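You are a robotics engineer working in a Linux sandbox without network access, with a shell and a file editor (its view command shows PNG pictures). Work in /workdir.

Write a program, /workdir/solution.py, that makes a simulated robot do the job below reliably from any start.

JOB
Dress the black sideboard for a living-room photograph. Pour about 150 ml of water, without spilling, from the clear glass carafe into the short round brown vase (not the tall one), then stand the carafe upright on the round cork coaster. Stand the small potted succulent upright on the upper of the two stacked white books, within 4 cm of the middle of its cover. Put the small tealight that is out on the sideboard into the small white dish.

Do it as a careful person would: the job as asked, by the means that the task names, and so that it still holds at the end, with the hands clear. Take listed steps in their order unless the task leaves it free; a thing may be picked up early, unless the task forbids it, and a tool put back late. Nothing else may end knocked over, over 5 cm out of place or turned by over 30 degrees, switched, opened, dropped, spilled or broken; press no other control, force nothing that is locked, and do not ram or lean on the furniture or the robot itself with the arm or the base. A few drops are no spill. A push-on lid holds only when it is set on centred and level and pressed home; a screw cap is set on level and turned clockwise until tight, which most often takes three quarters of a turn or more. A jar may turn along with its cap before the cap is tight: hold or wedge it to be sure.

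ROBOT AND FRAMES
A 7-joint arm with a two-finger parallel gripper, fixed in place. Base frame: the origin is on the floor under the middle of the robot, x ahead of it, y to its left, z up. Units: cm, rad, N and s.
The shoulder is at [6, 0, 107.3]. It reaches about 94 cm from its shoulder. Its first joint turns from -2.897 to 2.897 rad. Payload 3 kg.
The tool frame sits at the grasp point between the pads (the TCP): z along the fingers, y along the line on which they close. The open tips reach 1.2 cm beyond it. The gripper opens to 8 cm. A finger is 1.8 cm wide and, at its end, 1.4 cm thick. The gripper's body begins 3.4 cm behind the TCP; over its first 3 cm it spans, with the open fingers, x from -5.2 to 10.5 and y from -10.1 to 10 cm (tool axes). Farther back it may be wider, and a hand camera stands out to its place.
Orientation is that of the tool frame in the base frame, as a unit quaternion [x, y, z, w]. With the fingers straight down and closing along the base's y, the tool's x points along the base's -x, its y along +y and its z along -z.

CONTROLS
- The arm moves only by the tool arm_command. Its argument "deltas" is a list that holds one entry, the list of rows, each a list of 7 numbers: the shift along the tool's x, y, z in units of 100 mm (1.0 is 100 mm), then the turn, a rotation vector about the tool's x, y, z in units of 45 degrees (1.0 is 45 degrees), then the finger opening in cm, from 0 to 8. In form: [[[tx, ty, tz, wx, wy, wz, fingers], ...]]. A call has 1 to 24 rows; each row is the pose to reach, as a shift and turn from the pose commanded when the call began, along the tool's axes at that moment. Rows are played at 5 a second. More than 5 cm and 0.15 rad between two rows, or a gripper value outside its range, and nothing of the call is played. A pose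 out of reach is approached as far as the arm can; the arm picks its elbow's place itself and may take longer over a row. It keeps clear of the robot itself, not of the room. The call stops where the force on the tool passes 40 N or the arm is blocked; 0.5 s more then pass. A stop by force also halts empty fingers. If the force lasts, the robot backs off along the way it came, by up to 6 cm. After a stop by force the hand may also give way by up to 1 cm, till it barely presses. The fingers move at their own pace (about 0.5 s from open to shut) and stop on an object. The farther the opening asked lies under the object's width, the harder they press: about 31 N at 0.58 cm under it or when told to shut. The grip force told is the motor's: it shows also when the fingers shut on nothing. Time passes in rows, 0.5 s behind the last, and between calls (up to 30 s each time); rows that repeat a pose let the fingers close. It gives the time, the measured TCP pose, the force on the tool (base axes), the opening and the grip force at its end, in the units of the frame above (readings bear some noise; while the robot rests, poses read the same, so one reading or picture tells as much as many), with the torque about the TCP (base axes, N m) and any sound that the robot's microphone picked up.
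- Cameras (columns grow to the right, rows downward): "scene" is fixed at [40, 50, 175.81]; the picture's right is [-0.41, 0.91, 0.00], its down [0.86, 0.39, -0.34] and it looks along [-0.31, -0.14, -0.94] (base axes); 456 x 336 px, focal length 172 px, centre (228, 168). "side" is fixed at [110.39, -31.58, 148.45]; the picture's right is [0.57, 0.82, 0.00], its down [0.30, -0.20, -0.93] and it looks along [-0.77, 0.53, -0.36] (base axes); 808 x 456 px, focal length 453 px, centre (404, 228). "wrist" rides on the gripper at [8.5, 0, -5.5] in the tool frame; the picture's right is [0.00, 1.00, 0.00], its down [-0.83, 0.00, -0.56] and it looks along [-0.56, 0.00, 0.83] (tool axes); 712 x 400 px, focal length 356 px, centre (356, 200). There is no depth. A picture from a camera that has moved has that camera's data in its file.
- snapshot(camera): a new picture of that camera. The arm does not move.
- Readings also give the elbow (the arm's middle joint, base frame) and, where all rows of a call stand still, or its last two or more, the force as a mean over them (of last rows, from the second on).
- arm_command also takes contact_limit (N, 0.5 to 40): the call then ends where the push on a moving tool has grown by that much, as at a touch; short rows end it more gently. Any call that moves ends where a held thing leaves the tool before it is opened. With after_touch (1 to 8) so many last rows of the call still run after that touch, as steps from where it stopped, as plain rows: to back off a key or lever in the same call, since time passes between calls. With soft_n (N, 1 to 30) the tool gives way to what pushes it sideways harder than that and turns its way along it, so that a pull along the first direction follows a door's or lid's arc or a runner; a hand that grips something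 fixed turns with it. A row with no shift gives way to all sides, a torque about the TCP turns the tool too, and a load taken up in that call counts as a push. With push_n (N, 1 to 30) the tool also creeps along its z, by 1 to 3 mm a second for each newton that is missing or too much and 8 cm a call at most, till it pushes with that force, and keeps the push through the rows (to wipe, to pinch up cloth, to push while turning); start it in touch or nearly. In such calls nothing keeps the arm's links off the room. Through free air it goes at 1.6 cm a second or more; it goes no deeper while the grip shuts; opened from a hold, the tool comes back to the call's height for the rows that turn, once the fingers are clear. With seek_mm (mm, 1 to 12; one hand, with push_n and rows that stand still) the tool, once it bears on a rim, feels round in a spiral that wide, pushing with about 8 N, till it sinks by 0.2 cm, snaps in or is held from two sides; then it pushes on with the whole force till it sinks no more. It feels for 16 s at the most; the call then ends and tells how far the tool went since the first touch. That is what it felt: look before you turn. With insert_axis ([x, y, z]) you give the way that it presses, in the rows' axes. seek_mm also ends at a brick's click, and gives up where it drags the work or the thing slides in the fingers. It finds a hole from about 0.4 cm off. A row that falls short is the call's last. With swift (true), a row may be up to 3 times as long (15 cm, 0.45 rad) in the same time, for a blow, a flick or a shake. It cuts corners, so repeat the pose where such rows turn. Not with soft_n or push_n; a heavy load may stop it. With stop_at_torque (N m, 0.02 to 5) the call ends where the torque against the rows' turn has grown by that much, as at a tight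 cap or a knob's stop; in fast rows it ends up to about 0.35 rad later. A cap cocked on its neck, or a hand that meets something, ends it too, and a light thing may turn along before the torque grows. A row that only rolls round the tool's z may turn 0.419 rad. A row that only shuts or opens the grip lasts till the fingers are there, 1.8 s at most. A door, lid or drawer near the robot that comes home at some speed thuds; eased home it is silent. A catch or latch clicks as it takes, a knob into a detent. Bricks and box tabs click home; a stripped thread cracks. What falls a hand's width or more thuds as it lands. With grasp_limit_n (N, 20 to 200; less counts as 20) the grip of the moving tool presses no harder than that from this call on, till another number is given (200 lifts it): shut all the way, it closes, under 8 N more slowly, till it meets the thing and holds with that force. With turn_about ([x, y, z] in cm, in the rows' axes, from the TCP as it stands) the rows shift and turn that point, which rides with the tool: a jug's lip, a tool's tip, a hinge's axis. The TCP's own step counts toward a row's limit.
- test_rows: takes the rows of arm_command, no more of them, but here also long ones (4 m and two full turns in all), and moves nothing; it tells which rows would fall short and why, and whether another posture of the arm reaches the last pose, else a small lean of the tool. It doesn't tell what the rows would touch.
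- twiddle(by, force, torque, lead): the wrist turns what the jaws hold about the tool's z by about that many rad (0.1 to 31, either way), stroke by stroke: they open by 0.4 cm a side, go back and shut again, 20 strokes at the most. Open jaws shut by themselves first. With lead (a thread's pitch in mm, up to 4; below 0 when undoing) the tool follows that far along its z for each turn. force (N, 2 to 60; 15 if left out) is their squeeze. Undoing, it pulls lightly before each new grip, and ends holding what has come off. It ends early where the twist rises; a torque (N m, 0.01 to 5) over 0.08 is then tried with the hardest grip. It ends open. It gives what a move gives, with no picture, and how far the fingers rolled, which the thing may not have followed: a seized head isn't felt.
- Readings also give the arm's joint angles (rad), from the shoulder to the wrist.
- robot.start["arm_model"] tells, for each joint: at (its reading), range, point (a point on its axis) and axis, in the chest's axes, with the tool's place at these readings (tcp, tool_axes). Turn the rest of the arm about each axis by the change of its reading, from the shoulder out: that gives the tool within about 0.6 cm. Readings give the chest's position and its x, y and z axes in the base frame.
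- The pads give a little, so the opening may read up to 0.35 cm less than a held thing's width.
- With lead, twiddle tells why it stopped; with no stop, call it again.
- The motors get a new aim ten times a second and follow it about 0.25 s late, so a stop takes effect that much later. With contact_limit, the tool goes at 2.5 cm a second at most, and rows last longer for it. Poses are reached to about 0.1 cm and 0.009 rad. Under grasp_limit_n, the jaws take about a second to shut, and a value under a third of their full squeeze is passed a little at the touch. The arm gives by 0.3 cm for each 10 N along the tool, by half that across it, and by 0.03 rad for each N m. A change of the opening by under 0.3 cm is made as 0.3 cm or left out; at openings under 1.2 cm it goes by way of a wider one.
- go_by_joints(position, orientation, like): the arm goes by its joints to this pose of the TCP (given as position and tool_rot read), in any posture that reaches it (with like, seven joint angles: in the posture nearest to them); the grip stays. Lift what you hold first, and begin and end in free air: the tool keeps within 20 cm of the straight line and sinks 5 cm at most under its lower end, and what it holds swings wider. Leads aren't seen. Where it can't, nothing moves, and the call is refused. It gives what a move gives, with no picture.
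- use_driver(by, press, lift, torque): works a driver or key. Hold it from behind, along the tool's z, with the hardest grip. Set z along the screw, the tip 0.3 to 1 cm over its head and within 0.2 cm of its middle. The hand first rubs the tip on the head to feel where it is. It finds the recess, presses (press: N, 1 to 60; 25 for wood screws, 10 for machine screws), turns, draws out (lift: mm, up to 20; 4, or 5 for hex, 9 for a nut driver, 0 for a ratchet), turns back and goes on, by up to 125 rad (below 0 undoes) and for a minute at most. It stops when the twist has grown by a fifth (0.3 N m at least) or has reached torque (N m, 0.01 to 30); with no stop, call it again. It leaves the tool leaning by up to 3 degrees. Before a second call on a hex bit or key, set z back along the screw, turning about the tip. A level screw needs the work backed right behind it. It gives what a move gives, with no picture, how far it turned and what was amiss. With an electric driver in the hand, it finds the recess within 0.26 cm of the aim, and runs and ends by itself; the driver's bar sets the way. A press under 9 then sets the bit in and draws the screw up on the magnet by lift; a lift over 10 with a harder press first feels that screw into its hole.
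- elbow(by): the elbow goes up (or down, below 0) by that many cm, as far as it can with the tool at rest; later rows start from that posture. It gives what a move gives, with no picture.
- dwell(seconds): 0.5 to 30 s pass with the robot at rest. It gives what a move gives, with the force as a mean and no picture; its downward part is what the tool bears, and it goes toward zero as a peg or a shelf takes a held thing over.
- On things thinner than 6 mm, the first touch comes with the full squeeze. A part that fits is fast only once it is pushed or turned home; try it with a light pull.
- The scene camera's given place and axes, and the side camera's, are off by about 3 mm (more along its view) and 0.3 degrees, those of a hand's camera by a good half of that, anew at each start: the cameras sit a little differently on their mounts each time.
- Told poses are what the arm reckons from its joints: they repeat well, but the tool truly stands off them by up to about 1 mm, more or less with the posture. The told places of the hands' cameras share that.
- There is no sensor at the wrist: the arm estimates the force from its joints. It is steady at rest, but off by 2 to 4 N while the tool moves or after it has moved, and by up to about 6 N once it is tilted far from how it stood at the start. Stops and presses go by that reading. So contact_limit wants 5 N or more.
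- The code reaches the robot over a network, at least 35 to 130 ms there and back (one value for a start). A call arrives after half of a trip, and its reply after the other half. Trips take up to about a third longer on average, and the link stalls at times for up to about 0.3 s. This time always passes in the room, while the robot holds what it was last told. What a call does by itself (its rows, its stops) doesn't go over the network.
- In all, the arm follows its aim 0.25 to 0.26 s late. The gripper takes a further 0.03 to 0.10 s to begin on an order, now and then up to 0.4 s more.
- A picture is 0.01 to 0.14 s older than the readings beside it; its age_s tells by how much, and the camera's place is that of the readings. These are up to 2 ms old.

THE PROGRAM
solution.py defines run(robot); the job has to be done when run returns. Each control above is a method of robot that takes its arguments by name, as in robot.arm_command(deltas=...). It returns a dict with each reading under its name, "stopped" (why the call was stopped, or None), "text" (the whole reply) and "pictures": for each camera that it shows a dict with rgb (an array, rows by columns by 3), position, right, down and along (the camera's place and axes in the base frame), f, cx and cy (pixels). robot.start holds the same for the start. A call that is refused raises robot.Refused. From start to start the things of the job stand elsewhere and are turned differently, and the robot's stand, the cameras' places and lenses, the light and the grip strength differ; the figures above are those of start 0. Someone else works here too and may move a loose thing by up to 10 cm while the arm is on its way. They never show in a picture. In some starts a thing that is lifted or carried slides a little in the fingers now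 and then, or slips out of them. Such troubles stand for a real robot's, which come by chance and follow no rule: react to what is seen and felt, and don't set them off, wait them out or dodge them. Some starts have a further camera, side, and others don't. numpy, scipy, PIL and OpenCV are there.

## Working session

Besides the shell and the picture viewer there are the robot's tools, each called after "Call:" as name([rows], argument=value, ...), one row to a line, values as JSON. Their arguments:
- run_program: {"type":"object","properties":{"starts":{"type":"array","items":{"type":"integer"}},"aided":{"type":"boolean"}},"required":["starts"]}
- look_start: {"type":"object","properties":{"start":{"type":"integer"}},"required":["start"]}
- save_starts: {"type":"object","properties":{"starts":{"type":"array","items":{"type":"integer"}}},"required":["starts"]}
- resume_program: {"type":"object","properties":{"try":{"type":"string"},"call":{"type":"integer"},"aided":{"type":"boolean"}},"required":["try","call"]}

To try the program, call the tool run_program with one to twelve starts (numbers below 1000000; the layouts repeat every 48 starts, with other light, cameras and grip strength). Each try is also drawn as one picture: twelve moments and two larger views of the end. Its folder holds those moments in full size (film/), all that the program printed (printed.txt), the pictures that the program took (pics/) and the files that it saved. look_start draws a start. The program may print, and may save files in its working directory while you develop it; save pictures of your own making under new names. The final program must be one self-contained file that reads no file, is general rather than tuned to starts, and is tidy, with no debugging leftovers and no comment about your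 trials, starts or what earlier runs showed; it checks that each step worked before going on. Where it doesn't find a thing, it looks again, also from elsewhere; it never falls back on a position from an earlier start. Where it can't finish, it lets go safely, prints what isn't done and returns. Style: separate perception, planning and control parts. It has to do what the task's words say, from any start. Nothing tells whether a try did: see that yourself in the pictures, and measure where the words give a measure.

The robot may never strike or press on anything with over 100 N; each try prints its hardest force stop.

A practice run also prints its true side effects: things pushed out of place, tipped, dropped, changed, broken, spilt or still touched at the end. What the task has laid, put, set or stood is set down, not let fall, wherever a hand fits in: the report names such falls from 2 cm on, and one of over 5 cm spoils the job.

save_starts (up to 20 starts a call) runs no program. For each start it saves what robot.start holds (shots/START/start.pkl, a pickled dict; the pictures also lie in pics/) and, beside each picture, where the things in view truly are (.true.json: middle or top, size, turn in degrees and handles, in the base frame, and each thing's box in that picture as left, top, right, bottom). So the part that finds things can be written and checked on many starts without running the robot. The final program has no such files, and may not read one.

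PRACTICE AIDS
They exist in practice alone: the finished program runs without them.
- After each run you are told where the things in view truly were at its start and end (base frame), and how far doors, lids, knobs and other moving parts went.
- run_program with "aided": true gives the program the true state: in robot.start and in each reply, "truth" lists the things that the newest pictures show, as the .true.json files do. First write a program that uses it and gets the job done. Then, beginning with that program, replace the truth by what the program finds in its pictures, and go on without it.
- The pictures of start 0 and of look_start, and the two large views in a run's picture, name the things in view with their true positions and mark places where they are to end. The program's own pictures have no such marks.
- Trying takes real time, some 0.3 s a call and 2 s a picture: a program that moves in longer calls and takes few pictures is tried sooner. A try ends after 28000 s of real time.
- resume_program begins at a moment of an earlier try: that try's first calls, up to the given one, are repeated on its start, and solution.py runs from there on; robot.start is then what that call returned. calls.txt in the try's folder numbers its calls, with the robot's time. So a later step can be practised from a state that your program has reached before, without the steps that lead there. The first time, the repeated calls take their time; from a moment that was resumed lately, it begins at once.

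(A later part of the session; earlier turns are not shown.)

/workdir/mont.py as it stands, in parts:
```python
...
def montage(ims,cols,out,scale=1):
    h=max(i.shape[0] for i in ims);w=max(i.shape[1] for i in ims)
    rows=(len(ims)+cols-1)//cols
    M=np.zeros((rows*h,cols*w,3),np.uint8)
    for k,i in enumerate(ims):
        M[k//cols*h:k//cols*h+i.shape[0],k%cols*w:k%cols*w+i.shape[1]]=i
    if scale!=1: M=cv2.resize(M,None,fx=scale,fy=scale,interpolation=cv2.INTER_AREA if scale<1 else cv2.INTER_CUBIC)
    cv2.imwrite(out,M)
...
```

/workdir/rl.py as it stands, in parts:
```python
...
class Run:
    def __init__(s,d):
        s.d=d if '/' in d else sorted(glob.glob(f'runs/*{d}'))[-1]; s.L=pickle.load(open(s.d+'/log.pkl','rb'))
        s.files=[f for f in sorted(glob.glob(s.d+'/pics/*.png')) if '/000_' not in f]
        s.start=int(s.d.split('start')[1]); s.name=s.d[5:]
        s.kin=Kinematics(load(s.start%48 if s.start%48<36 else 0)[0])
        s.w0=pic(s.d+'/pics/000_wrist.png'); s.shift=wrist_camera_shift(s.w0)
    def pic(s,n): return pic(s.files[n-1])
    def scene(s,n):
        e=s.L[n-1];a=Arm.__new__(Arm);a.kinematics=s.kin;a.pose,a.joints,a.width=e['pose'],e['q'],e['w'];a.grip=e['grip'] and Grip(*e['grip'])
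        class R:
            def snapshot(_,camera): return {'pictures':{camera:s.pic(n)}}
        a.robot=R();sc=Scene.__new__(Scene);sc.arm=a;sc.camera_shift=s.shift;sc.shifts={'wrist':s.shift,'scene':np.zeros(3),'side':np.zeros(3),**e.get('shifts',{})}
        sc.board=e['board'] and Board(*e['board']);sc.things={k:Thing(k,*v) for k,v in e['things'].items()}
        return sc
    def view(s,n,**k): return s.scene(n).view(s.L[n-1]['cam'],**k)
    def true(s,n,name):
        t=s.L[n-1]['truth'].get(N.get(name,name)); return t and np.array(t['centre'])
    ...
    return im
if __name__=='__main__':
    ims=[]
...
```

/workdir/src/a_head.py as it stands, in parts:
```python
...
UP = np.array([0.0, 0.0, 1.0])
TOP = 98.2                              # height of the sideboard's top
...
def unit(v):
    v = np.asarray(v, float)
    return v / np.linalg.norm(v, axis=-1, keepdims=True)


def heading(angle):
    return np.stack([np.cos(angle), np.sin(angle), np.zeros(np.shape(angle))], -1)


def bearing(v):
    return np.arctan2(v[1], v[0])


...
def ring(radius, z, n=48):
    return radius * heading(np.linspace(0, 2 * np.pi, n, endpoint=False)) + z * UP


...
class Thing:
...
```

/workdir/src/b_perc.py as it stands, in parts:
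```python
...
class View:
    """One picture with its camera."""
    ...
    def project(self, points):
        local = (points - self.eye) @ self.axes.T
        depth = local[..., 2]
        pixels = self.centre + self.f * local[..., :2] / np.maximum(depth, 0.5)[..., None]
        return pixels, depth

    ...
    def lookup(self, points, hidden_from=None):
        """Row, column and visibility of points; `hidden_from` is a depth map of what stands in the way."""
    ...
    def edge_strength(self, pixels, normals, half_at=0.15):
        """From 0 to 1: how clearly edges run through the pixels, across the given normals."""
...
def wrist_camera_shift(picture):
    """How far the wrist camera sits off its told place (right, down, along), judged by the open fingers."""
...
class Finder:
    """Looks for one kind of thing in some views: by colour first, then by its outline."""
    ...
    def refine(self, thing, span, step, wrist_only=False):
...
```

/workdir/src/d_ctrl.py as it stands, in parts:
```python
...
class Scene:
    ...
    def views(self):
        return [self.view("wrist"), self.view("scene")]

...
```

```bash
cd /workdir && export OMP_NUM_THREADS=1 OPENBLAS_NUM_THREADS=1; sed -n 10,75p runs/017_start99/printed.txt | cut -c1-160 | grep -v " pic "; grep -B4 -A1 "go refused" runs/01[5-7]_start{62,71,77,81,83,98}/printed.txt -h 2>/dev/null| grep -v " pic \|^ \{40\}" | cut -c1-150; ls runs/017_start99/pics | head -8; cat runs/017_start99/pics/00*2_wrist.json
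```

```text
   t 8.7 [  5.99  29.96 148.17] F [1.1, 0.6, -1.0] w 8.0 0.1 q [ 1.57 -0.41 -0.    1.35  0.    2.21  0.  ] 
  seen radio [78.1  19.52 98.2 ] -46 q0.80 err None
  seen books [19.87 64.54 98.2 ] -41 q0.67 err [-0.03 -0.16]
  seen succulent [41.87 27.1  98.2 ] 229 q0.68 err [-0.03 -0.1 ]
  seen vase [ 3.08 79.86 98.2 ] 0 q0.62 err [-0.02  0.06]
  seen tall vase [-8.64 94.42 98.2 ] 0 q0.35 err None
  seen carafe [30.82 46.07 98.2 ] 0 q0.67 err [ 0.02 -0.33]
  seen dish [67.01 39.84 98.2 ] 0 q0.86 err [-0.29 -0.26]
  seen coaster [52.82 52.81 98.2 ] 0 q0.81 err [-0.18 -0.29]
  seen tealight [63.5   4.27 98.2 ] 0 q0.87 err [-0.1  -0.13]
9s > seek
9s > look_at
   t 21.0 [ 24.26  21.2  149.38] F [-0.5, 0.2, -0.8] w 8.0 0.0 q [ 0.95  0.15 -0.3   0.6   0.34  3.02  0.19] 
   t 24.3 [ 19.08  46.49 149.66] F [0.2, -0.5, -1.3] w 8.0 0.1 q [ 1.07  0.3  -0.18  0.6   0.89  2.31  1.08] 
24s go refused
[ 1.17  0.44 -0.02  0.6   1.42  1.58  1.98]
24s go refused
[ 1.17  0.34 -0.08  0.92  1.1   1.72  1.36]
24s go refused
[ 1.17  0.34 -0.08  0.92  1.1   1.72  1.36]
24s go refused
[ 1.17  0.34 -0.08  0.92  1.1   1.72  1.36]
24s go refused
[ 1.17  0.34 -0.08  0.92  1.1   1.72  1.36]
   t 33.3 [ 25.96  45.53 142.58] F [-0.7, 2.4, -0.5] w 8.0 0.0 q [ 0.82  0.54 -0.06  0.59  1.24  2.56  1.44] 
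   t 36.5 [ 23.07  55.62 139.33] F [1.3, 1.6, -0.8] w 8.0 0.1 q [0.91 0.48 0.1  0.74 0.92 2.15 0.55] 
   t 39.8 [ 19.87  63.82 136.58] F [-1.2, 0.4, -1.7] w 8.0 0.0 q [ 0.99  0.43  0.24  0.87  0.61  1.76 -0.34] 
   t 43.0 [ 15.05  70.05 136.16] F [1.5, -0.9, 0.3] w 8.0 0.1 q [ 1.11  0.37  0.31  1.    0.34  1.38 -1.24] 
   t 46.1 [  7.1   74.22 138.76] F [1.1, -1.6, -2.2] w 8.0 0.1 q [ 1.2   0.32  0.42  1.14  0.05  0.99 -2.13] 
   t 49.1 [ -5.54  74.6  143.56] F [0.7, 0.4, 0.4] w 8.0 0.1 q [ 1.33  0.26  0.48  1.27 -0.21  0.61 -3.03] 
  seen tall vase [-8.94 95.32 98.2 ] 0 q0.36 err [0.06 0.12]
49s > take
49s ! take: there is no free way to the carafe
Setback: there is no free way to the carafe.
49s > take
   t 64.9 [ 30.93  46.64 136.91] F [-0.9, 0.9, -1.8] w 8.0 0.0 q [ 0.65 -0.28  0.29  1.72  0.31  1.32 -3.16] 
  seen coaster [68.05 17.66 98.2 ] 0 q0.74 err [0.05 0.06]
  seen tealight [ 45.42 -23.6   98.2 ] 0 q0.86 err [ 0.22 -0.1 ]
9s > take
   t 24.2 [ 33.49  16.19 139.73] F [-0.3, 1.4, 0.6] w 7.99 0.0 q [ 1.06 -0.45 -0.71  1.73  0.65  2.19  0.42] 
24s go refused
[ 0.62 -0.53 -1.47  2.12  1.28  2.15  0.87]
--
   t 215.2 [ 35.     7.65 148.22] F [-0.3, 1.1, -1.9] w 4.72 0.1 q [ 0.24 -0.41  0.01  1.35  0.    2.2  -0.01] 
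Done, with about 150 ml poured.
--
9s > take
   t 21.5 [  5.79 -34.64 144.28] F [0.9, 0.7, 1.2] w 7.99 0.1 q [-1.24  0.35 -0.35  0.62 -0.43  3.01 -0.05] 
   t 23.9 [ 26.84 -24.31 145.24] F [2.3, 2.3, 0.0] w 7.99 0.0 q [-0.44  0.04 -0.1   1.1  -0.76  2.81 -0.43] 
   t 26.3 [ 36.01  -4.7  144.53] F [2.2, -0.8, -0.4] w 7.99 0.1 q [ 0.59 -0.25 -0.14  1.58 -1.06  2.6  -0.84] 
26s go refused
[ 1.57 -0.56 -0.11  2.08 -1.36  2.39 -1.23]
--
   t 190.4 [ 31.84  15.21 148.17] F [0.1, -0.6, -0.6] w 4.7 0.0 q [ 0.54 -0.41 -0.    1.35 -0.01  2.19  0.  ] 
Done, with about 150 ml poured.
--
23s > take
   t 33.8 [ 49.38   6.4  138.21] F [1.4, 3.5, 1.9] w 7.99 0.1 q [ 0.34 -0.07 -0.48  1.41  0.65  2.15  0.74] 
34s go refused
[-0.21 -0.25 -0.95  1.78  1.29  2.44  1.48]
--
Done, with about 150 ml poured.
--
   t 101.9 [ 69.6   -6.03 118.77] F [-1.3, -0.4, 0.9] w 8.0 0.1 q [ 0.35 -0.07 -0.34  2.21 -2.3   0.78 -0.7 ] 
   t 103.9 [ 65.31  -3.35 118.73] F [-4.4, 0.3, 2.6] w 8.0 0.2 q [ 0.37 -0.2  -0.29  2.35 -2.25  0.86 -0.75] 
104s > seek
104s > look_at
104s go refused
[ 0.87 -1.05 -0.14  2.33 -2.2   1.33 -1.28]
--
Done, with about 150 ml poured.
--
   t 50.6 [ 33.79  14.18 144.05] F [-0.7, 0.3, -1.6] w 8.0 0.1 q [ 1.09 -0.5  -0.09  1.66 -0.7   2.16 -0.08] 
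51s go refused
[ 1.61 -1.12 -0.21  2.71 -1.69  1.8  -0.91]
--
Done, with about 153 ml poured.
000_scene.json
000_scene.png
000_side.json
000_side.png
000_wrist.json
000_wrist.png
001_scene.json
001_scene.pngcat: 'runs/017_start99/pics/00*2_wrist.json': No such file or directory
```

```bash
cd /workdir && export OMP_NUM_THREADS=1 OPENBLAS_NUM_THREADS=1; K=1 python3 lv.py t98 t99 t100 t102 t103 t105 t107 t109
```

```text
98 29 el49 d39 [(4.25, 2.5), (4.2, 2.5)]
98 107 el39 d38 [(8.65, 0.5), (8.4, -0.3), (7.97, 0.3), (7.9, 0.5), (6.72, 0.3), (6.27, -0.3), (5.65, 0.3), (4.72, 0.3), (4.65, 0.3), (3.85, -0.7), (3.77, -0.7), (3.47, 3.7), (1.32, -2.1)]
99 37 el49 d39 [(4.32, 2.9)]
99 105 el14 d65 [(8.75, -0.3), (7.25, -0.3), (6.97, -0.4), (6.87, -0.4), (6.8, -0.3), (6.45, -0.3), (6.32, -0.4), (6.27, -0.4), (5.97, -0.3), (5.67, -0.4), (5.5, -0.5), (5.37, -0.4), (5.32, -0.5), (4.97, 0.6), (4.85, 0.8), (4.67, 0.4), (4.62, 0.4), (4.55, 0.4), (3.05, 1.5), (1.4, -3.7)]
100 10 el49 d39 [(5.8, -0.4), (5.5, 4.0), (1.07, 0.7)]
100 73 el15 d62 [(8.82, -0.4), (8.45, -0.3), (8.4, -0.3), (8.27, -0.3), (8.07, -0.3), (7.62, -0.4), (7.55, -0.4), (7.42, -0.3), (7.02, -0.3), (6.8, -0.3), (6.6, -0.4), (6.42, -0.3), (6.3, 0.7), (6.12, -0.3), (5.75, 0.3), (5.67, 0.3), (5.57, 0.7), (5.47, 0.6), (4.87, -0.3), (4.32, -0.3), (4.17, 1.0), (3.97, -4.9), (3.72, 0.7), (3.62, 1.4), (3.32, 1.8), (2.8, 0.6), (2.17, -0.3), (1.97, 0.5), (1.82, -0.5), (1.62, 0.6), (1.57, 0.6), (1.32, -5.6), (1.12, 0.5)]
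102 15 el32 d62 [(8.8, -0.5), (8.67, -0.5), (8.6, -0.5), (8.55, -0.5), (8.5, -0.5), (8.37, -0.3), (8.1, -0.3), (7.85, 0.3), (7.62, -0.4), (6.87, -0.3), (5.65, 1.6), (5.42, -10.6), (5.15, 0.7), (4.57, -0.3), (4.0, -0.3)]
102 102 el50 d40 [(8.87, -0.3), (8.6, -0.3), (7.87, 0.5), (7.6, -0.4), (7.5, -0.3), (6.97, 0.4), (6.87, 0.3), (6.7, -0.5), (6.47, 0.3), (6.12, 0.5), (5.77, -0.8), (5.5, 0.4), (5.17, -0.5), (4.72, -0.4), (4.6, -0.6), (4.07, -1.3), (3.8, 4.6), (3.52, -0.3), (3.42, -0.4), (3.3, -0.3), (3.07, 0.8), (3.02, 0.7), (2.75, -0.8), (1.12, -1.6)]
103 26 el49 d40 [(4.97, -0.3), (4.6, 2.2), (1.12, 0.3)]
103 67 el38 d45 [(8.65, 0.3), (8.57, 0.3), (8.5, 0.3), (7.72, 0.3), (6.57, 0.4), (6.4, -0.3), (5.75, 0.3), (5.37, 0.3), (3.8, -0.8), (3.5, 3.1), (3.05, -0.3), (3.0, -0.3), (1.72, 0.3), (1.3, -2.1)]
105 17 el49 d39 [(5.3, -0.4), (5.02, 3.9), (4.67, 3.5), (4.42, -0.3), (4.37, -0.3), (1.35, 0.5)]
105 80 el15 d53 [(7.17, -0.3), (6.77, -0.4), (6.35, -0.5), (6.2, -0.6), (6.07, -0.5), (5.95, -0.7), (5.87, -0.6), (5.6, -0.3), (5.4, -0.3), (5.15, 0.4), (3.4, 2.4), (3.15, 0.5), (1.65, 0.3), (1.35, -5.0), (1.05, -0.4)]
107 17 el47 d37 [(5.77, -0.4), (5.52, 6.0), (5.35, -1.8), (5.2, 1.5), (1.12, 0.4)]
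107 104 el50 d66 [(5.02, -0.4), (4.92, -0.4), (4.75, -0.4), (4.12, 2.2), (1.85, 0.3), (1.12, -1.5)]
109 17 el49 d39 [(4.9, -0.3), (4.57, 4.2), (1.2, 0.3), (1.12, 0.3)]
109 68 el41 d42 [(8.67, 0.3), (7.55, 0.3), (3.5, -0.5), (3.42, -0.5), (3.15, 2.4), (2.4, -0.3), (2.1, 0.3), (1.35, -1.0), (1.27, -1.0)]
```

View /workdir/v/a.jpg

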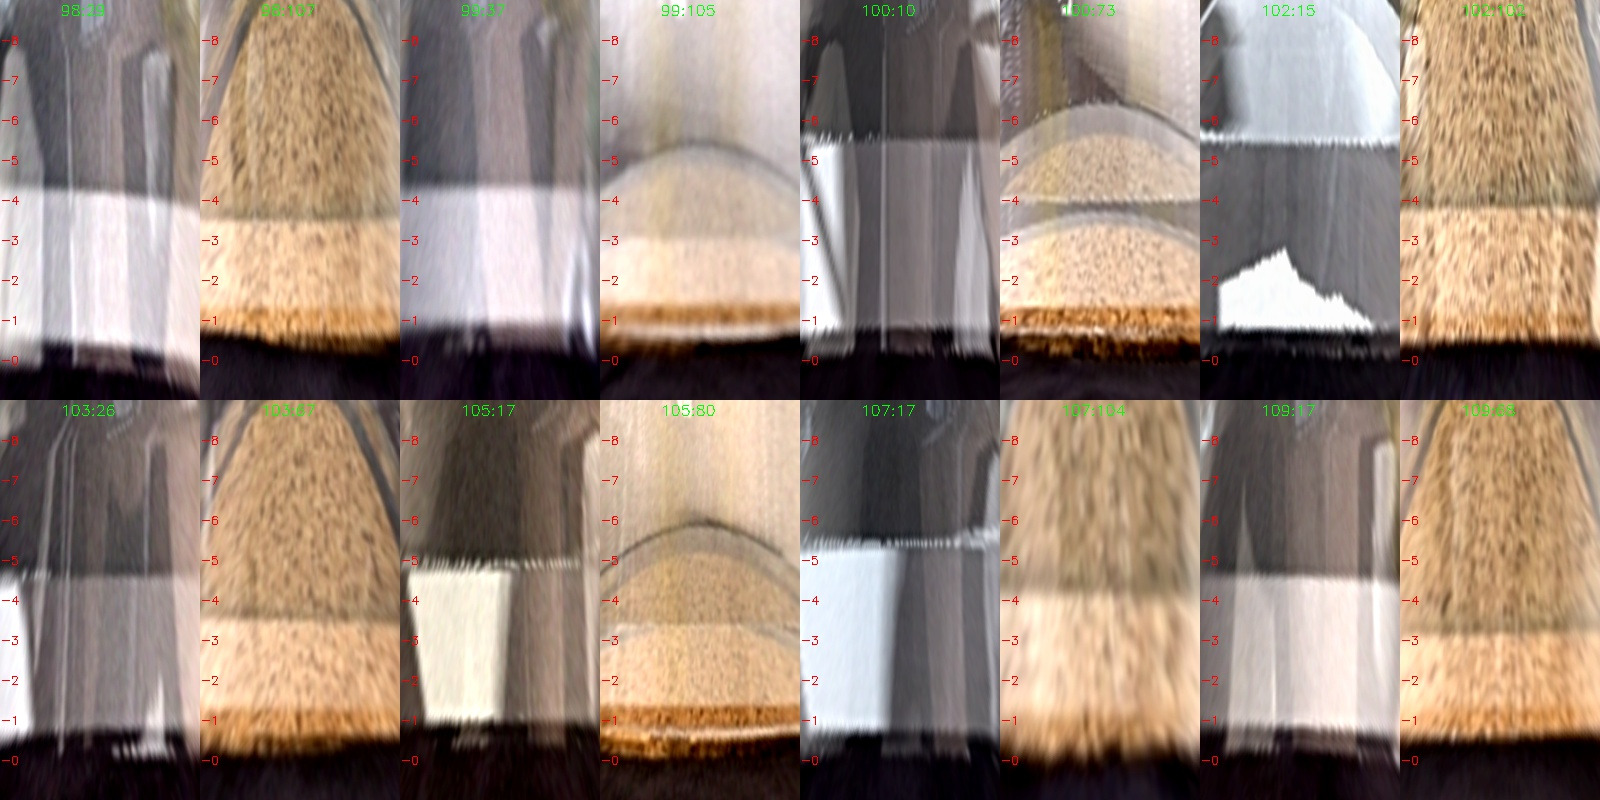

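```bash
cd /workdir && export OMP_NUM_THREADS=1 OPENBLAS_NUM_THREADS=1; cat > t29.py <<'E'
from rl import *
ims=[]
for d,n in (('017_start100',73),('017_start105',80),('017_start100',10),('017_start105',17),('017_start109',68),('017_start109',17)):
    r=Run(d); v=r.view(n); tr=r.true(n,'carafe'); foot=tr-[0,0,12.6]; print(foot, r.scene(n).things['carafe'].foot, r.scene(len(r.L)).things['carafe'].foot, v.eye)
    c,dep=v.project(foot+3*UP); s=500/(16*v.f/dep)
    M=np.array([[s,0,250-s*c[0]],[0,s,250-s*c[1]]]); im=cv2.warpAffine(np.ascontiguousarray(v.rgb[...,::-1]),M,(500,500),flags=cv2.INTER_CUBIC)
    for z,rr,col in ((0,5.0,(0,0,255)),(1,5.3,(0,255,0))):
        for u in v.project(foot+ring(rr,z,40))[0]: cv2.circle(im,np.int32(M@np.r_[u,1]).tolist(),1,col,-1)
    ims.append(im)
montage(ims,3,'v/a.jpg',1)
E
python3 t29.py
```

```text
[50.9 43.4 98.8] [50.97 43.48 98.8 ] [50.97 43.48 98.8 ] [ 67.93 -12.75 118.23]
[55.3 43.2 98.8] [55.1  43.32 98.8 ] [55.1  43.32 98.8 ] [ 53.03  -6.7  116.23]
[35.8 28.8 98.2] [35.81 28.8  98.2 ] [50.97 43.48 98.8 ] [ 15.32  40.55 129.47]
[47.  30.1 98.2] [47.1  30.13 98.2 ] [55.1  43.32 98.8 ] [ 30.25  47.29 129.74]
[65.3 11.5 98.8] [65.17 11.7  98.8 ] [65.17 11.7  98.8 ] [ 52.96 -15.07 128.65]
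[44.  10.5 98.2] [43.77 10.64 98.2 ] [65.17 11.7  98.8 ] [ 31.91  31.31 129.56]
```

View /workdir/v/a.jpg

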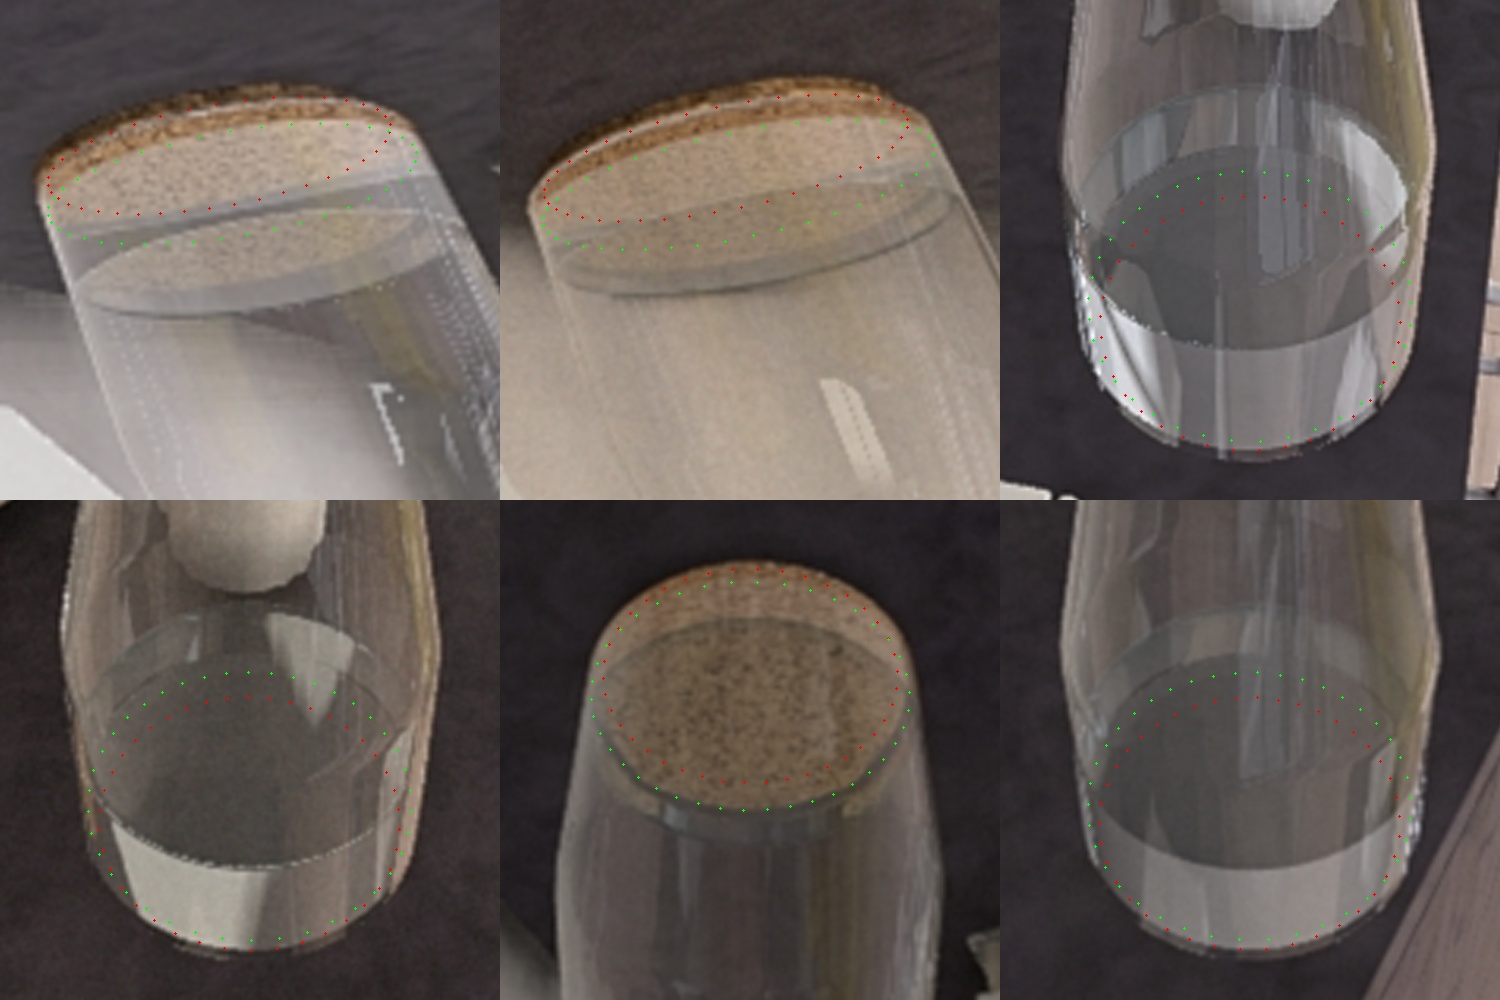

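```bash
cd /workdir && export OMP_NUM_THREADS=1 OPENBLAS_NUM_THREADS=1; cat > t30.py <<'E'
from rl import *
def prof(v,foot,rr,a0,half,zs):
    a=bearing(v.eye-foot)+a0+np.radians(np.arange(-half,half,1.))
    q=v.project(foot+rr*heading(a)+zs[:,None,None]*UP)[0]
    t=unit(np.gradient(q,axis=1)); return v.edge_strength(q,t[...,::-1]*[1,-1]).mean(1)
for d in sys.argv[1:]:
    r=Run(d);held=[n for n,e in enumerate(r.L,1) if e['grip'] and e['grip'][0]=='carafe']
    for n,e in enumerate(r.L,1):
        if e['cam']!='wrist' or held[0]<=n<=held[-1]: continue
        aft=n>held[-1];m=len(r.L) if aft else held[0]-1;sc=r.scene(m);t=Thing('carafe',r.true(m,'carafe')-12.6*UP);v=r.view(n)
        f=Finder('carafe',[v],r.scene(n).standing if aft else sc.standing)
        if v.lookup(t.foot+np.vstack([ring(5.4,4),ring(5.4,0)]),f.hidden[0])[2].mean()>.9:
            el=np.degrees(np.arcsin(unit(v.eye-t.foot-3*UP)[2]))
            z1=np.arange(2.3,6.5,.02);z0=np.arange(-.5,2.2,.02)
            a=prof(v,t.foot,5.25,0,55,z1);b=prof(v,t.foot,5.25,0,55,z0);c=prof(v,t.foot,5.25,np.pi,55,z1)
            print(r.start,n,'after ' if aft else 'before',f'down.z {v.axes[1,2]:5.2f} el{el:.0f} d{np.linalg.norm(v.eye-t.foot):.0f} px{v.project(t.foot)[0].astype(int)} top {z1[a.argmax()]:.2f} ({a.max():.2f}) bottom {z0[b.argmax()]:.2f} ({b.max():.2f}) band {z1[a.argmax()]-z0[b.argmax()]:.2f} far {z1[c.argmax()]:.2f} ({c.max():.2f})')
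E
python3 t30.py t100 t105 t103 016_start80
```

```text
100 3 before down.z  0.57 el69 d59 px[341 105] top 5.42 (0.48) bottom 0.52 (0.86) band 4.90 far 2.64 (0.30)
100 10 before down.z -0.83 el50 d39 px[355 320] top 5.22 (0.67) bottom 0.36 (0.66) band 4.86 far 5.14 (0.39)
100 12 before down.z -0.83 el50 d39 px[355 320] top 5.30 (0.66) bottom 0.52 (0.69) band 4.78 far 5.14 (0.38)
100 48 after  down.z -0.67 el55 d60 px[357 250] top 3.48 (0.71) bottom 0.14 (0.90) band 3.34 far 3.36 (0.63)
100 50 after  down.z -0.67 el55 d60 px[357 250] top 3.42 (0.70) bottom 0.04 (0.90) band 3.38 far 3.30 (0.64)
100 51 after  down.z  0.57 el53 d49 px[126  77] top 3.58 (0.58) bottom 0.20 (0.89) band 3.38 far 3.52 (0.52)
100 69 after  down.z  0.80 el25 d68 px[556 228] top 3.60 (0.55) bottom 0.02 (0.87) band 3.58 far 3.44 (0.47)
100 73 after  down.z  0.80 el16 d62 px[591 293] top 3.52 (0.61) bottom 0.06 (0.85) band 3.46 far 3.40 (0.68)
100 86 after  down.z  0.80 el30 d60 px[474 209] top 3.58 (0.63) bottom 0.06 (0.87) band 3.52 far 3.48 (0.41)
100 95 after  down.z  0.56 el51 d69 px[290 209] top 3.62 (0.67) bottom 0.26 (0.89) band 3.36 far 3.50 (0.64)
100 97 after  down.z  0.56 el51 d69 px[290 208] top 3.52 (0.67) bottom 0.18 (0.90) band 3.34 far 3.46 (0.66)
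105 3 before down.z  0.56 el60 d63 px[301 155] top 4.44 (0.61) bottom 0.28 (0.84) band 4.16 far 4.40 (0.29)
105 4 before down.z  0.57 el56 d66 px[527 111] top 4.22 (0.58) bottom 0.24 (0.85) band 3.98 far 4.08 (0.24)
105 17 before down.z -0.82 el50 d40 px[358 317] top 4.50 (0.64) bottom 0.34 (0.84) band 4.16 far 4.32 (0.43)
105 19 before down.z -0.82 el50 d40 px[357 317] top 4.56 (0.58) bottom 0.42 (0.83) band 4.14 far 4.38 (0.38)
105 59 after  down.z -0.67 el54 d61 px[355 248] top 2.80 (0.58) bottom 0.04 (0.89) band 2.76 far 2.90 (0.65)
105 61 after  down.z -0.67 el54 d61 px[356 248] top 2.74 (0.62) bottom 0.00 (0.89) band 2.74 far 2.82 (0.65)
105 62 after  down.z -0.03 el65 d42 px[256 230] top 2.76 (0.52) bottom -0.04 (0.87) band 2.80 far 3.04 (0.45)
105 64 after  down.z  0.56 el41 d44 px[406 271] top 2.94 (0.61) bottom 0.10 (0.87) band 2.84 far 3.12 (0.45)
105 66 after  down.z  0.56 el41 d44 px[406 271] top 2.92 (0.62) bottom 0.10 (0.86) band 2.82 far 3.08 (0.44)
105 80 after  down.z  0.88 el16 d53 px[623 226] top 2.94 (0.38) bottom -0.04 (0.84) band 2.98 far 2.88 (0.60)
105 82 after  down.z  0.88 el16 d53 px[623 226] top 2.90 (0.40) bottom -0.04 (0.84) band 2.94 far 2.88 (0.61)
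105 97 after  down.z  0.67 el43 d37 px[587 125] top 2.86 (0.68) bottom 0.00 (0.86) band 2.86 far 3.00 (0.54)
105 99 after  down.z  0.67 el43 d37 px[588 125] top 2.86 (0.70) bottom 0.00 (0.87) band 2.86 far 2.96 (0.57)
105 100 after  down.z  0.67 el57 d52 px[510  72] top 2.60 (0.62) bottom -0.20 (0.88) band 2.80 far 2.82 (0.41)
105 102 after  down.z  0.56 el50 d71 px[360 227] top 2.66 (0.69) bottom -0.16 (0.89) band 2.82 far 3.02 (0.42)
105 104 after  down.z  0.56 el50 d71 px[360 227] top 2.76 (0.67) bottom -0.04 (0.88) band 2.80 far 3.14 (0.43)
103 2 before down.z  0.56 el60 d63 px[161  49] top 3.72 (0.52) bottom -0.48 (0.81) band 4.20 far 4.08 (0.27)
103 3 before down.z  0.56 el67 d60 px[362 122] top 3.68 (0.23) bottom -0.50 (0.85) band 4.18 far 3.70 (0.28)
103 8 before down.z  0.11 el79 d52 px[201  82] top 6.48 (0.70) bottom -0.50 (0.56) band 6.98 far 5.06 (0.56)
103 13 before down.z -0.09 el61 d38 px[176 216] top 4.58 (0.38) bottom 0.84 (0.55) band 3.74 far 2.38 (0.50)
103 15 before down.z -0.09 el61 d38 px[176 216] top 4.60 (0.38) bottom 0.90 (0.51) band 3.70 far 2.42 (0.50)
103 16 before down.z  0.06 el61 d54 px[335 339] top 4.10 (0.48) bottom 0.22 (0.72) band 3.88 far 4.16 (0.33)
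103 18 before down.z  0.28 el52 d46 px[155 179] top 4.28 (0.58) bottom 0.22 (0.68) band 4.06 far 4.02 (0.26)
103 24 before down.z -0.83 el50 d40 px[355 320] top 4.00 (0.52) bottom 0.16 (0.64) band 3.84 far 4.28 (0.26)
103 26 before down.z -0.83 el50 d40 px[355 319] top 4.02 (0.54) bottom 0.10 (0.66) band 3.92 far 4.26 (0.28)
103 62 after  down.z -0.42 el69 d62 px[356 228] top 6.48 (0.34) bottom -0.50 (0.80) band 6.98 far 2.76 (0.22)
103 64 after  down.z -0.42 el69 d62 px[356 229] top 6.48 (0.29) bottom -0.50 (0.81) band 6.98 far 2.82 (0.21)
103 65 after  down.z  0.08 el69 d46 px[304 207] top 2.34 (0.28) bottom -0.50 (0.79) band 2.84 far 6.48 (0.28)
103 67 after  down.z  0.56 el39 d45 px[297 283] top 3.02 (0.61) bottom 0.02 (0.77) band 3.00 far 2.86 (0.34)
103 69 after  down.z  0.56 el39 d45 px[297 283] top 3.02 (0.61) bottom -0.08 (0.78) band 3.10 far 2.86 (0.35)
103 80 after  down.z  0.42 el52 d51 px[126 146] top 2.46 (0.56) bottom -0.50 (0.84) band 2.96 far 2.60 (0.58)
103 82 after  down.z  0.42 el52 d51 px[126 146] top 2.50 (0.55) bottom -0.50 (0.85) band 3.00 far 2.60 (0.58)
103 98 after  down.z  0.42 el52 d39 px[557 164] top 2.96 (0.51) bottom 0.02 (0.85) band 2.94 far 2.90 (0.49)
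103 100 after  down.z  0.42 el52 d39 px[557 164] top 2.98 (0.50) bottom 0.00 (0.84) band 2.98 far 2.88 (0.48)
103 101 after  down.z  0.56 el52 d68 px[330 210] top 2.72 (0.61) bottom -0.24 (0.87) band 2.96 far 2.82 (0.65)
103 103 after  down.z  0.56 el52 d68 px[330 210] top 2.76 (0.60) bottom -0.22 (0.86) band 2.98 far 2.82 (0.64)
80 3 before down.z  0.56 el61 d63 px[208  99] top 5.18 (0.59) bottom 0.44 (0.86) band 4.74 far 5.34 (0.33)
80 4 before down.z  0.56 el64 d61 px[421 128] top 5.20 (0.49) bottom 0.36 (0.84) band 4.84 far 2.56 (0.42)
80 6 before down.z  0.20 el87 d52 px[102  87] top 5.84 (0.56) bottom 1.32 (0.54) band 4.52 far 5.14 (0.40)
80 21 before down.z -0.04 el45 d33 px[216 111] top 5.12 (0.65) bottom 0.42 (0.77) band 4.70 far 2.70 (0.27)
80 23 before down.z -0.83 el50 d40 px[357 319] top 4.86 (0.71) bottom 0.16 (0.84) band 4.70 far 5.12 (0.30)
80 25 before down.z -0.83 el50 d40 px[357 319] top 4.84 (0.70) bottom 0.14 (0.83) band 4.70 far 5.10 (0.31)
80 48 after  down.z -0.67 el54 d61 px[355 247] top 4.68 (0.64) bottom -0.50 (0.87) band 5.18 far 4.76 (0.65)
80 50 after  down.z -0.67 el54 d61 px[355 247] top 4.60 (0.65) bottom -0.50 (0.85) band 5.10 far 4.74 (0.68)
80 67 after  down.z  0.76 el41 d55 px[476 173] top 5.40 (0.63) bottom 0.06 (0.85) band 5.34 far 2.30 (0.57)
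80 82 after  down.z  0.90 el38 d35 px[297  60] top 5.44 (0.57) bottom 0.14 (0.74) band 5.30 far 2.40 (0.55)
80 84 after  down.z  0.67 el34 d44 px[547 230] top 5.44 (0.45) bottom -0.42 (0.69) band 5.86 far 5.44 (0.64)
80 86 after  down.z  0.67 el34 d44 px[547 230] top 5.46 (0.46) bottom 0.06 (0.69) band 5.40 far 5.48 (0.64)
80 87 after  down.z  0.56 el51 d69 px[367 219] top 5.38 (0.67) bottom 0.02 (0.89) band 5.36 far 5.26 (0.70)
80 89 after  down.z  0.56 el51 d69 px[367 219] top 5.36 (0.66) bottom 0.06 (0.89) band 5.30 far 5.32 (0.67)
```

```bash
cd /workdir && export OMP_NUM_THREADS=1 OPENBLAS_NUM_THREADS=1; cat > lv2.py <<'E'
# water band height before/after, all usable wrist views.  usage: lv2.py t100 | t36:x0,y0,x1,y1
from rl import *
from scipy.ndimage import gaussian_filter1d as G
ZS=np.arange(-1.5,7.5,.02)
def strip(v,foot,half=45):
    a=bearing(v.eye-foot)+np.radians(np.arange(-half,half,1.))
    q=v.project(foot+5.25*heading(a)+ZS[:,None,None]*UP)[0]
    t=unit(np.gradient(q,axis=1)); q32=np.float32(q)
    return cv2.remap(np.float32(v.rgb),q32[...,0],q32[...,1],cv2.INTER_CUBIC), v.edge_strength(q,t[...,::-1]*[1,-1],.4).mean(1)
def peak(p,lo,hi):
    k=np.where((ZS>lo)&(ZS<hi),p,-9).argmax(); w=np.maximum(p-.6*p[k],0)*(abs(ZS-ZS[k])<.45); return (w@ZS/(w.sum()+1e-9)),p[k]
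def measure(d,p0,p1,show=False):
    sh=wrist_camera_shift(pic(d+'/pics/000_wrist.png')); out=[[],[]]; ims=[]
    for f in sorted(glob.glob(d+'/pics/*_wrist.png')):
        v=View(pic(f),sh,8.)
        for k,foot in enumerate((np.r_[p0,TOP],np.r_[p1,TOP+.6])):
            el=np.degrees(np.arcsin(unit(v.eye-foot-3*UP)[2])); dist=np.linalg.norm(v.eye-foot)
            if el>61 or dist>80 or v.lookup(foot+np.vstack([ring(5.4,5),ring(5.4,0)]))[2].mean()<.9: continue
            F=Finder('carafe',[v],[]); t=F.refine(Thing('carafe',foot),.6,.15)
            if t.quality<.45: continue
            side=np.cross(UP,unit((v.eye-foot)*[1,1,0])); im,e=strip(v,foot+side*((t.foot-foot)@side))
            blue=im[...,2]-(0.55*im[...,0] if k else 0)
            g=np.median(np.gradient(G(blue,3,axis=0),axis=0),1)
            (zb,gb),(zt,gt)=peak(g,-.6,1.6),peak(e,2.0,6.3)
            if gt>.25: out[k].append((zt-zb,zt,(np.cos(np.radians(el))/dist)**2))
            if show: print(' ',f[-13:],k,f'el{el:.0f} d{dist:.0f} q{t.quality:.2f} top {zt:.2f} ({gt:.2f}) bottom {zb:.2f} ({gb:.2f}) band {zt-zb:.2f}')
    res=[]
    for o in out:
        o=np.array(o)
        if not len(o): res.append((np.nan,np.nan,0)); continue
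        s=o[np.argsort(o[:,0])]; med=s[np.searchsorted(np.cumsum(s[:,2]),s[:,2].sum()/2),0]; o=o[abs(o[:,0]-med)<.25]
        res.append((np.average(o[:,0],weights=o[:,2]),np.average(o[:,1],weights=o[:,2]),len(o)))
    (b0,t0,n0),(b1,t1,n1)=res
    print(d[5:],f'band {b0:.2f} ({n0}) -> {b1:.2f} ({n1}) drop {b0-b1:.2f} = {86.6*(b0-b1):.0f} ml | top drop {t0-t1:.2f} = {86.6*(t0-t1):.0f} ml',flush=True)
if __name__=='__main__':
  for a in sys.argv[1:]:
    if ':' in a:
        d,p=a.split(':'); d=sorted(glob.glob(f'runs/*{d}'))[-1]; p=np.array(eval(p),float); p0,p1=p[:2],p[2:]
    else:
        r=Run(a); d=r.d; held=[n for n,e in enumerate(r.L,1) if e['grip'] and e['grip'][0]=='carafe']
        p0,p1=r.true(held[0]-1,'carafe')[:2],r.true(len(r.L),'carafe')[:2]
    measure(d,p0,p1,bool(os.environ.get('V')))
E
(python3 lv2.py runs/016_start* runs/015_start6[1-5] runs/015_start7* > o1.txt & python3 lv2.py runs/017_start* runs/014_start* > o2.txt; wait); cat o1.txt o2.txt
```

```text
016_start61 band 3.53 (3) -> 3.43 (8) drop 0.10 = 9 ml | top drop -0.09 = -8 ml
016_start79 band 3.64 (2) -> 3.48 (6) drop 0.16 = 13 ml | top drop -0.41 = -35 ml
016_start80 band 4.68 (5) -> 4.62 (8) drop 0.06 = 5 ml | top drop -0.31 = -27 ml
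016_start81 band 4.08 (2) -> 3.98 (8) drop 0.10 = 9 ml | top drop 0.10 = 9 ml
016_start82 band 3.95 (5) -> 3.95 (6) drop 0.00 = 0 ml | top drop 0.01 = 1 ml
016_start83 band 3.91 (3) -> 3.80 (9) drop 0.12 = 10 ml | top drop -0.36 = -31 ml
015_start61 band 3.55 (2) -> 3.45 (3) drop 0.10 = 9 ml | top drop -0.29 = -25 ml
015_start62 band 4.68 (1) -> 4.58 (4) drop 0.10 = 8 ml | top drop -0.43 = -37 ml
015_start63 band 3.65 (3) -> 3.63 (5) drop 0.02 = 1 ml | top drop 0.09 = 8 ml
015_start64 band 4.62 (1) -> 4.58 (2) drop 0.04 = 3 ml | top drop 0.31 = 27 ml
015_start65 band 3.93 (4) -> 3.86 (3) drop 0.07 = 6 ml | top drop 0.10 = 9 ml
015_start71 band 4.38 (2) -> 4.35 (2) drop 0.03 = 2 ml | top drop 0.02 = 2 ml
015_start74 band 4.47 (1) -> 4.39 (2) drop 0.08 = 7 ml | top drop -0.23 = -20 ml
015_start75 band 3.38 (4) -> 3.35 (3) drop 0.03 = 3 ml | top drop -0.09 = -8 ml
015_start77 band 4.12 (1) -> 4.00 (1) drop 0.12 = 10 ml | top drop 0.04 = 4 ml
015_start78 band 3.93 (2) -> 3.67 (2) drop 0.25 = 22 ml | top drop 0.33 = 29 ml
017_start100 band 4.75 (2) -> 2.73 (6) drop 2.01 = 174 ml | top drop 1.68 = 146 ml
017_start102 band 4.64 (5) -> 3.31 (5) drop 1.33 = 115 ml | top drop 2.23 = 193 ml
017_start103 band 3.94 (4) -> 2.22 (8) drop 1.72 = 149 ml | top drop 1.20 = 104 ml
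017_start105 band 3.99 (5) -> 2.07 (7) drop 1.92 = 166 ml | top drop 1.58 = 137 ml
017_start107 band 4.80 (3) -> 2.93 (6) drop 1.87 = 162 ml | top drop 1.97 = 171 ml
017_start109 band 3.80 (3) -> 1.85 (7) drop 1.95 = 169 ml | top drop 1.81 = 157 ml
017_start98 band 3.70 (4) -> 2.21 (9) drop 1.49 = 129 ml | top drop 1.94 = 168 ml
017_start99 band 3.44 (3) -> 1.72 (9) drop 1.72 = 149 ml | top drop 1.87 = 162 ml
014_start60 band 4.18 (2) -> 2.56 (2) drop 1.62 = 140 ml | top drop 1.66 = 144 ml
014_start66 band 3.78 (4) -> 2.92 (1) drop 0.86 = 75 ml | top drop 1.45 = 126 ml
014_start69 band 3.76 (1) -> 2.12 (2) drop 1.65 = 143 ml | top drop 0.96 = 83 ml
014_start70 band 4.79 (4) -> 3.15 (4) drop 1.64 = 142 ml | top drop 1.41 = 122 ml
014_start72 band 4.55 (4) -> 2.79 (1) drop 1.77 = 153 ml | top drop 1.40 = 121 ml
014_start76 band 4.30 (2) -> 2.81 (2) drop 1.49 = 129 ml | top drop 1.67 = 145 ml
```

```bash
cd /workdir && export OMP_NUM_THREADS=1 OPENBLAS_NUM_THREADS=1; V=1 python3 lv2.py t98 t102 014_start66 014_start76; cat > t31.py <<'E'
import re,glob,sys,numpy as np
for d in sorted(sum([glob.glob('runs/'+a) for a in sys.argv[1:]],[])):
    segs=[[]]
    for l in open(d+'/printed.txt'):
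        if l.startswith('  T '): segs.append([])
        m=re.match(r'  W (\S+) (\[.*\]) tilt (\S+) now (\S+)',l)
        if m: segs[-1].append((float(m[1]),eval(m[2])[2]/.00981,float(m[3]),float(m[4])))
    print(d[5:])
    for s in segs[-7:]:
        s=np.array(s)
        if len(s): print(f'   t{s[0,0]:.1f} tilt {s[0,2]:.2f}',(s[:,1]-s[0,1]).round().astype(int)[1:].tolist(),f'gauge {s[0,3]:.0f}..{s[-1,3]:.0f}')
E
python3 t31.py '017*'
```

```text
  003_wrist.png 0 el57 d65 q0.58 top 4.67 (0.49) bottom 0.94 (2.10) band 3.72
  008_wrist.png 0 el56 d65 q0.64 top 3.82 (0.35) bottom 0.01 (1.72) band 3.81
  047_wrist.png 0 el50 d39 q0.55 top 4.73 (0.50) bottom 1.05 (3.41) band 3.68
  050_wrist.png 0 el50 d39 q0.56 top 4.73 (0.49) bottom 1.05 (3.30) band 3.68
  185_wrist.png 1 el54 d60 q0.57 top 3.10 (0.48) bottom 0.85 (0.62) band 2.25
  187_wrist.png 1 el54 d60 q0.57 top 3.10 (0.49) bottom 0.94 (0.67) band 2.16
  189_wrist.png 1 el60 d76 q0.61 top 2.91 (0.35) bottom 0.25 (0.52) band 2.66
  192_wrist.png 1 el61 d55 q0.61 top 2.81 (0.29) bottom 0.12 (0.38) band 2.69
  223_wrist.png 1 el56 d52 q0.67 top 2.94 (0.42) bottom 0.82 (0.60) band 2.13
  225_wrist.png 1 el56 d52 q0.67 top 2.95 (0.41) bottom 0.86 (0.58) band 2.09
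  258_wrist.png 1 el40 d38 q0.49 top 2.51 (0.42) bottom 0.26 (1.46) band 2.26
  261_wrist.png 1 el36 d41 q0.50 top 2.58 (0.38) bottom 0.35 (1.51) band 2.24
  263_wrist.png 1 el36 d41 q0.49 top 2.58 (0.39) bottom 0.35 (1.40) band 2.23
  265_wrist.png 1 el46 d74 q0.56 top 2.70 (0.46) bottom 0.56 (0.76) band 2.14
  267_wrist.png 1 el46 d74 q0.57 top 2.69 (0.49) bottom 0.54 (0.74) band 2.15
017_start98 band 3.70 (4) -> 2.21 (9) drop 1.49 = 129 ml | top drop 1.94 = 168 ml
  013_wrist.png 0 el56 d75 q0.64 top 5.02 (0.41) bottom 0.42 (2.09) band 4.60
  027_wrist.png 0 el33 d62 q0.69 top 5.42 (0.67) bottom 0.80 (15.95) band 4.62
  030_wrist.png 0 el47 d54 q0.63 top 5.33 (0.57) bottom 0.70 (5.20) band 4.63
  033_wrist.png 0 el50 d39 q0.66 top 5.22 (0.47) bottom 0.56 (5.47) band 4.65
  036_wrist.png 0 el50 d39 q0.65 top 5.24 (0.41) bottom 0.58 (5.27) band 4.66
  162_wrist.png 1 el54 d61 q0.62 top 3.25 (0.58) bottom 0.56 (1.32) band 2.69
  164_wrist.png 1 el54 d61 q0.61 top 3.24 (0.56) bottom 0.58 (1.28) band 2.67
  166_wrist.png 1 el59 d43 q0.65 top 3.05 (0.45) bottom -0.19 (0.80) band 3.23
  205_wrist.png 1 el58 d48 q0.62 top 3.37 (0.47) bottom 0.74 (1.08) band 2.63
  207_wrist.png 1 el58 d48 q0.62 top 3.38 (0.47) bottom 0.76 (1.06) band 2.62
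  209_wrist.png 1 el59 d49 q0.69 top 2.90 (0.48) bottom -0.41 (0.75) band 3.31
  246_wrist.png 1 el51 d40 q0.62 top 3.13 (0.43) bottom -0.20 (0.98) band 3.33
  248_wrist.png 1 el51 d40 q0.62 top 3.09 (0.42) bottom -0.25 (0.99) band 3.34
  250_wrist.png 1 el60 d53 q0.63 top 2.83 (0.42) bottom -0.45 (0.74) band 3.28
  256_wrist.png 1 el54 d66 q0.63 top 3.21 (0.47) bottom 0.60 (0.88) band 2.61
  258_wrist.png 1 el54 d66 q0.63 top 3.21 (0.48) bottom 0.61 (0.89) band 2.60
017_start102 band 4.64 (5) -> 3.31 (5) drop 1.33 = 115 ml | top drop 2.23 = 193 ml
  000_wrist.png 0 el59 d56 q0.63 top 4.14 (0.39) bottom 0.34 (2.57) band 3.80
  005_wrist.png 0 el53 d68 q0.69 top 4.20 (0.49) bottom 0.39 (3.26) band 3.81
  008_wrist.png 0 el56 d65 q0.63 top 3.70 (0.45) bottom -0.22 (2.45) band 3.92
  017_wrist.png 0 el50 d39 q0.59 top 4.55 (0.41) bottom 0.82 (3.55) band 3.73
  141_wrist.png 1 el56 d44 q0.56 top 2.85 (0.49) bottom -0.06 (0.99) band 2.92
  214_wrist.png 1 el43 d78 q0.46 top 2.43 (0.48) bottom 0.15 (1.05) band 2.29
014_start66 band 3.78 (4) -> 2.92 (1) drop 0.86 = 75 ml | top drop 1.45 = 126 ml
  000_wrist.png 0 el44 d60 q0.69 top 4.48 (0.50) bottom 0.14 (3.03) band 4.34
  018_wrist.png 0 el50 d39 q0.60 top 4.96 (0.43) bottom 0.68 (3.13) band 4.28
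  147_wrist.png 1 el57 d44 q0.62 top 3.39 (0.40) bottom 0.14 (0.60) band 3.25
  197_wrist.png 1 el33 d30 q0.54 top 3.21 (0.43) bottom 0.39 (1.87) band 2.82
  214_wrist.png 1 el52 d68 q0.58 top 2.34 (0.46) bottom -0.42 (0.55) band 2.76
014_start76 band 4.30 (2) -> 2.81 (2) drop 1.49 = 129 ml | top drop 1.67 = 145 ml
017_start100
   t93.5 tilt 79.69 [1, -1] gauge 1..0
   t97.8 tilt 81.03 [0, -1] gauge 1..0
   t102.0 tilt 82.78 [0, 0] gauge 1..0
   t106.2 tilt 84.30 [12, 20] gauge 1..28
   t110.3 tilt 86.33 [19, 32, 41, 46] gauge 48..98
   t116.8 tilt 87.38 [9, 15] gauge 112..126
   t121.0 tilt 88.53 [12] gauge 143..153
017_start102
   t114.0 tilt 79.77 [2, 3] gauge 2..1
   t118.3 tilt 81.11 [-2, -3] gauge 2..0
   t122.7 tilt 82.82 [-1, -1] gauge 1..0
   t127.0 tilt 84.27 [11, 18] gauge 1..23
   t131.4 tilt 86.19 [19, 31, 41] gauge 41..92
   t136.9 tilt 87.35 [15, 19] gauge 109..125
   t141.3 tilt 88.55 [9] gauge 139..148
017_start103
   t114.0 tilt 81.18 [-3, -4] gauge 2..0
   t118.2 tilt 83.08 [-1, 1] gauge 1..1
   t122.2 tilt 84.24 [-8, -5] gauge 2..1
   t126.3 tilt 86.12 [10, 14] gauge 4..21
   t130.4 tilt 87.73 [14, 25, 31] gauge 35..87
   t135.7 tilt 89.05 [8, 17, 20] gauge 104..125
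   t140.8 tilt 90.09 [11] gauge 138..148
017_start105
   t109.3 tilt 81.25 [8, 8] gauge 1..1
   t113.8 tilt 82.78 [1, 1] gauge 3..0
   t118.0 tilt 84.14 [-1, -1] gauge 2..0
   t122.5 tilt 86.14 [9, 12] gauge 2..12
   t127.0 tilt 87.47 [13, 21] gauge 21..57
   t131.3 tilt 89.42 [17, 27, 33] gauge 82..114
   t136.8 tilt 90.30 [9, 13, 17, 20, 23] gauge 128..149
017_start107
   t106.3 tilt 77.99 [0, 0] gauge 1..0
   t110.5 tilt 79.62 [0, 2] gauge 1..1
   t114.8 tilt 81.06 [0, 2] gauge 2..1
   t119.0 tilt 82.86 [-7, -6] gauge 3..1
   t123.2 tilt 84.36 [14, 20] gauge 2..30
   t127.7 tilt 86.08 [17, 29, 35] gauge 50..93
   t133.1 tilt 87.77 [16, 25, 32, 36] gauge 115..148
017_start109
   t125.3 tilt 85.93 [0, 2] gauge 2..1
   t129.9 tilt 87.58 [-2, 0] gauge 4..1
   t134.3 tilt 89.24 [3, 2] gauge 3..1
   t138.7 tilt 90.99 [10, 14] gauge 3..21
   t143.1 tilt 92.00 [8, 16] gauge 31..55
   t147.3 tilt 93.98 [17, 27, 32] gauge 79..110
   t152.8 tilt 95.27 [12, 17, 21, 27] gauge 126..150
017_start98
   t126.2 tilt 81.05 [-1, 0] gauge 8..1
   t130.7 tilt 82.86 [1, -1] gauge 3..0
   t135.1 tilt 84.46 [4, 1] gauge 2..0
   t139.7 tilt 85.87 [30, 32] gauge 2..6
   t144.2 tilt 87.76 [12, 24, 32] gauge 13..75
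   t149.9 tilt 89.22 [27, 36] gauge 94..114
   t154.6 tilt 90.23 [3, 9, 14, 19] gauge 129..151
017_start99
   t147.9 tilt 82.79 [3, 4] gauge 2..1
   t152.4 tilt 84.31 [-1, 0] gauge 3..1
   t156.8 tilt 85.93 [-2, -3] gauge 3..0
   t161.3 tilt 87.73 [12, 18] gauge 2..20
   t165.8 tilt 88.93 [16, 24] gauge 30..63
   t170.2 tilt 90.92 [18, 29, 32] gauge 88..120
   t175.8 tilt 91.73 [11, 15] gauge 134..147
```

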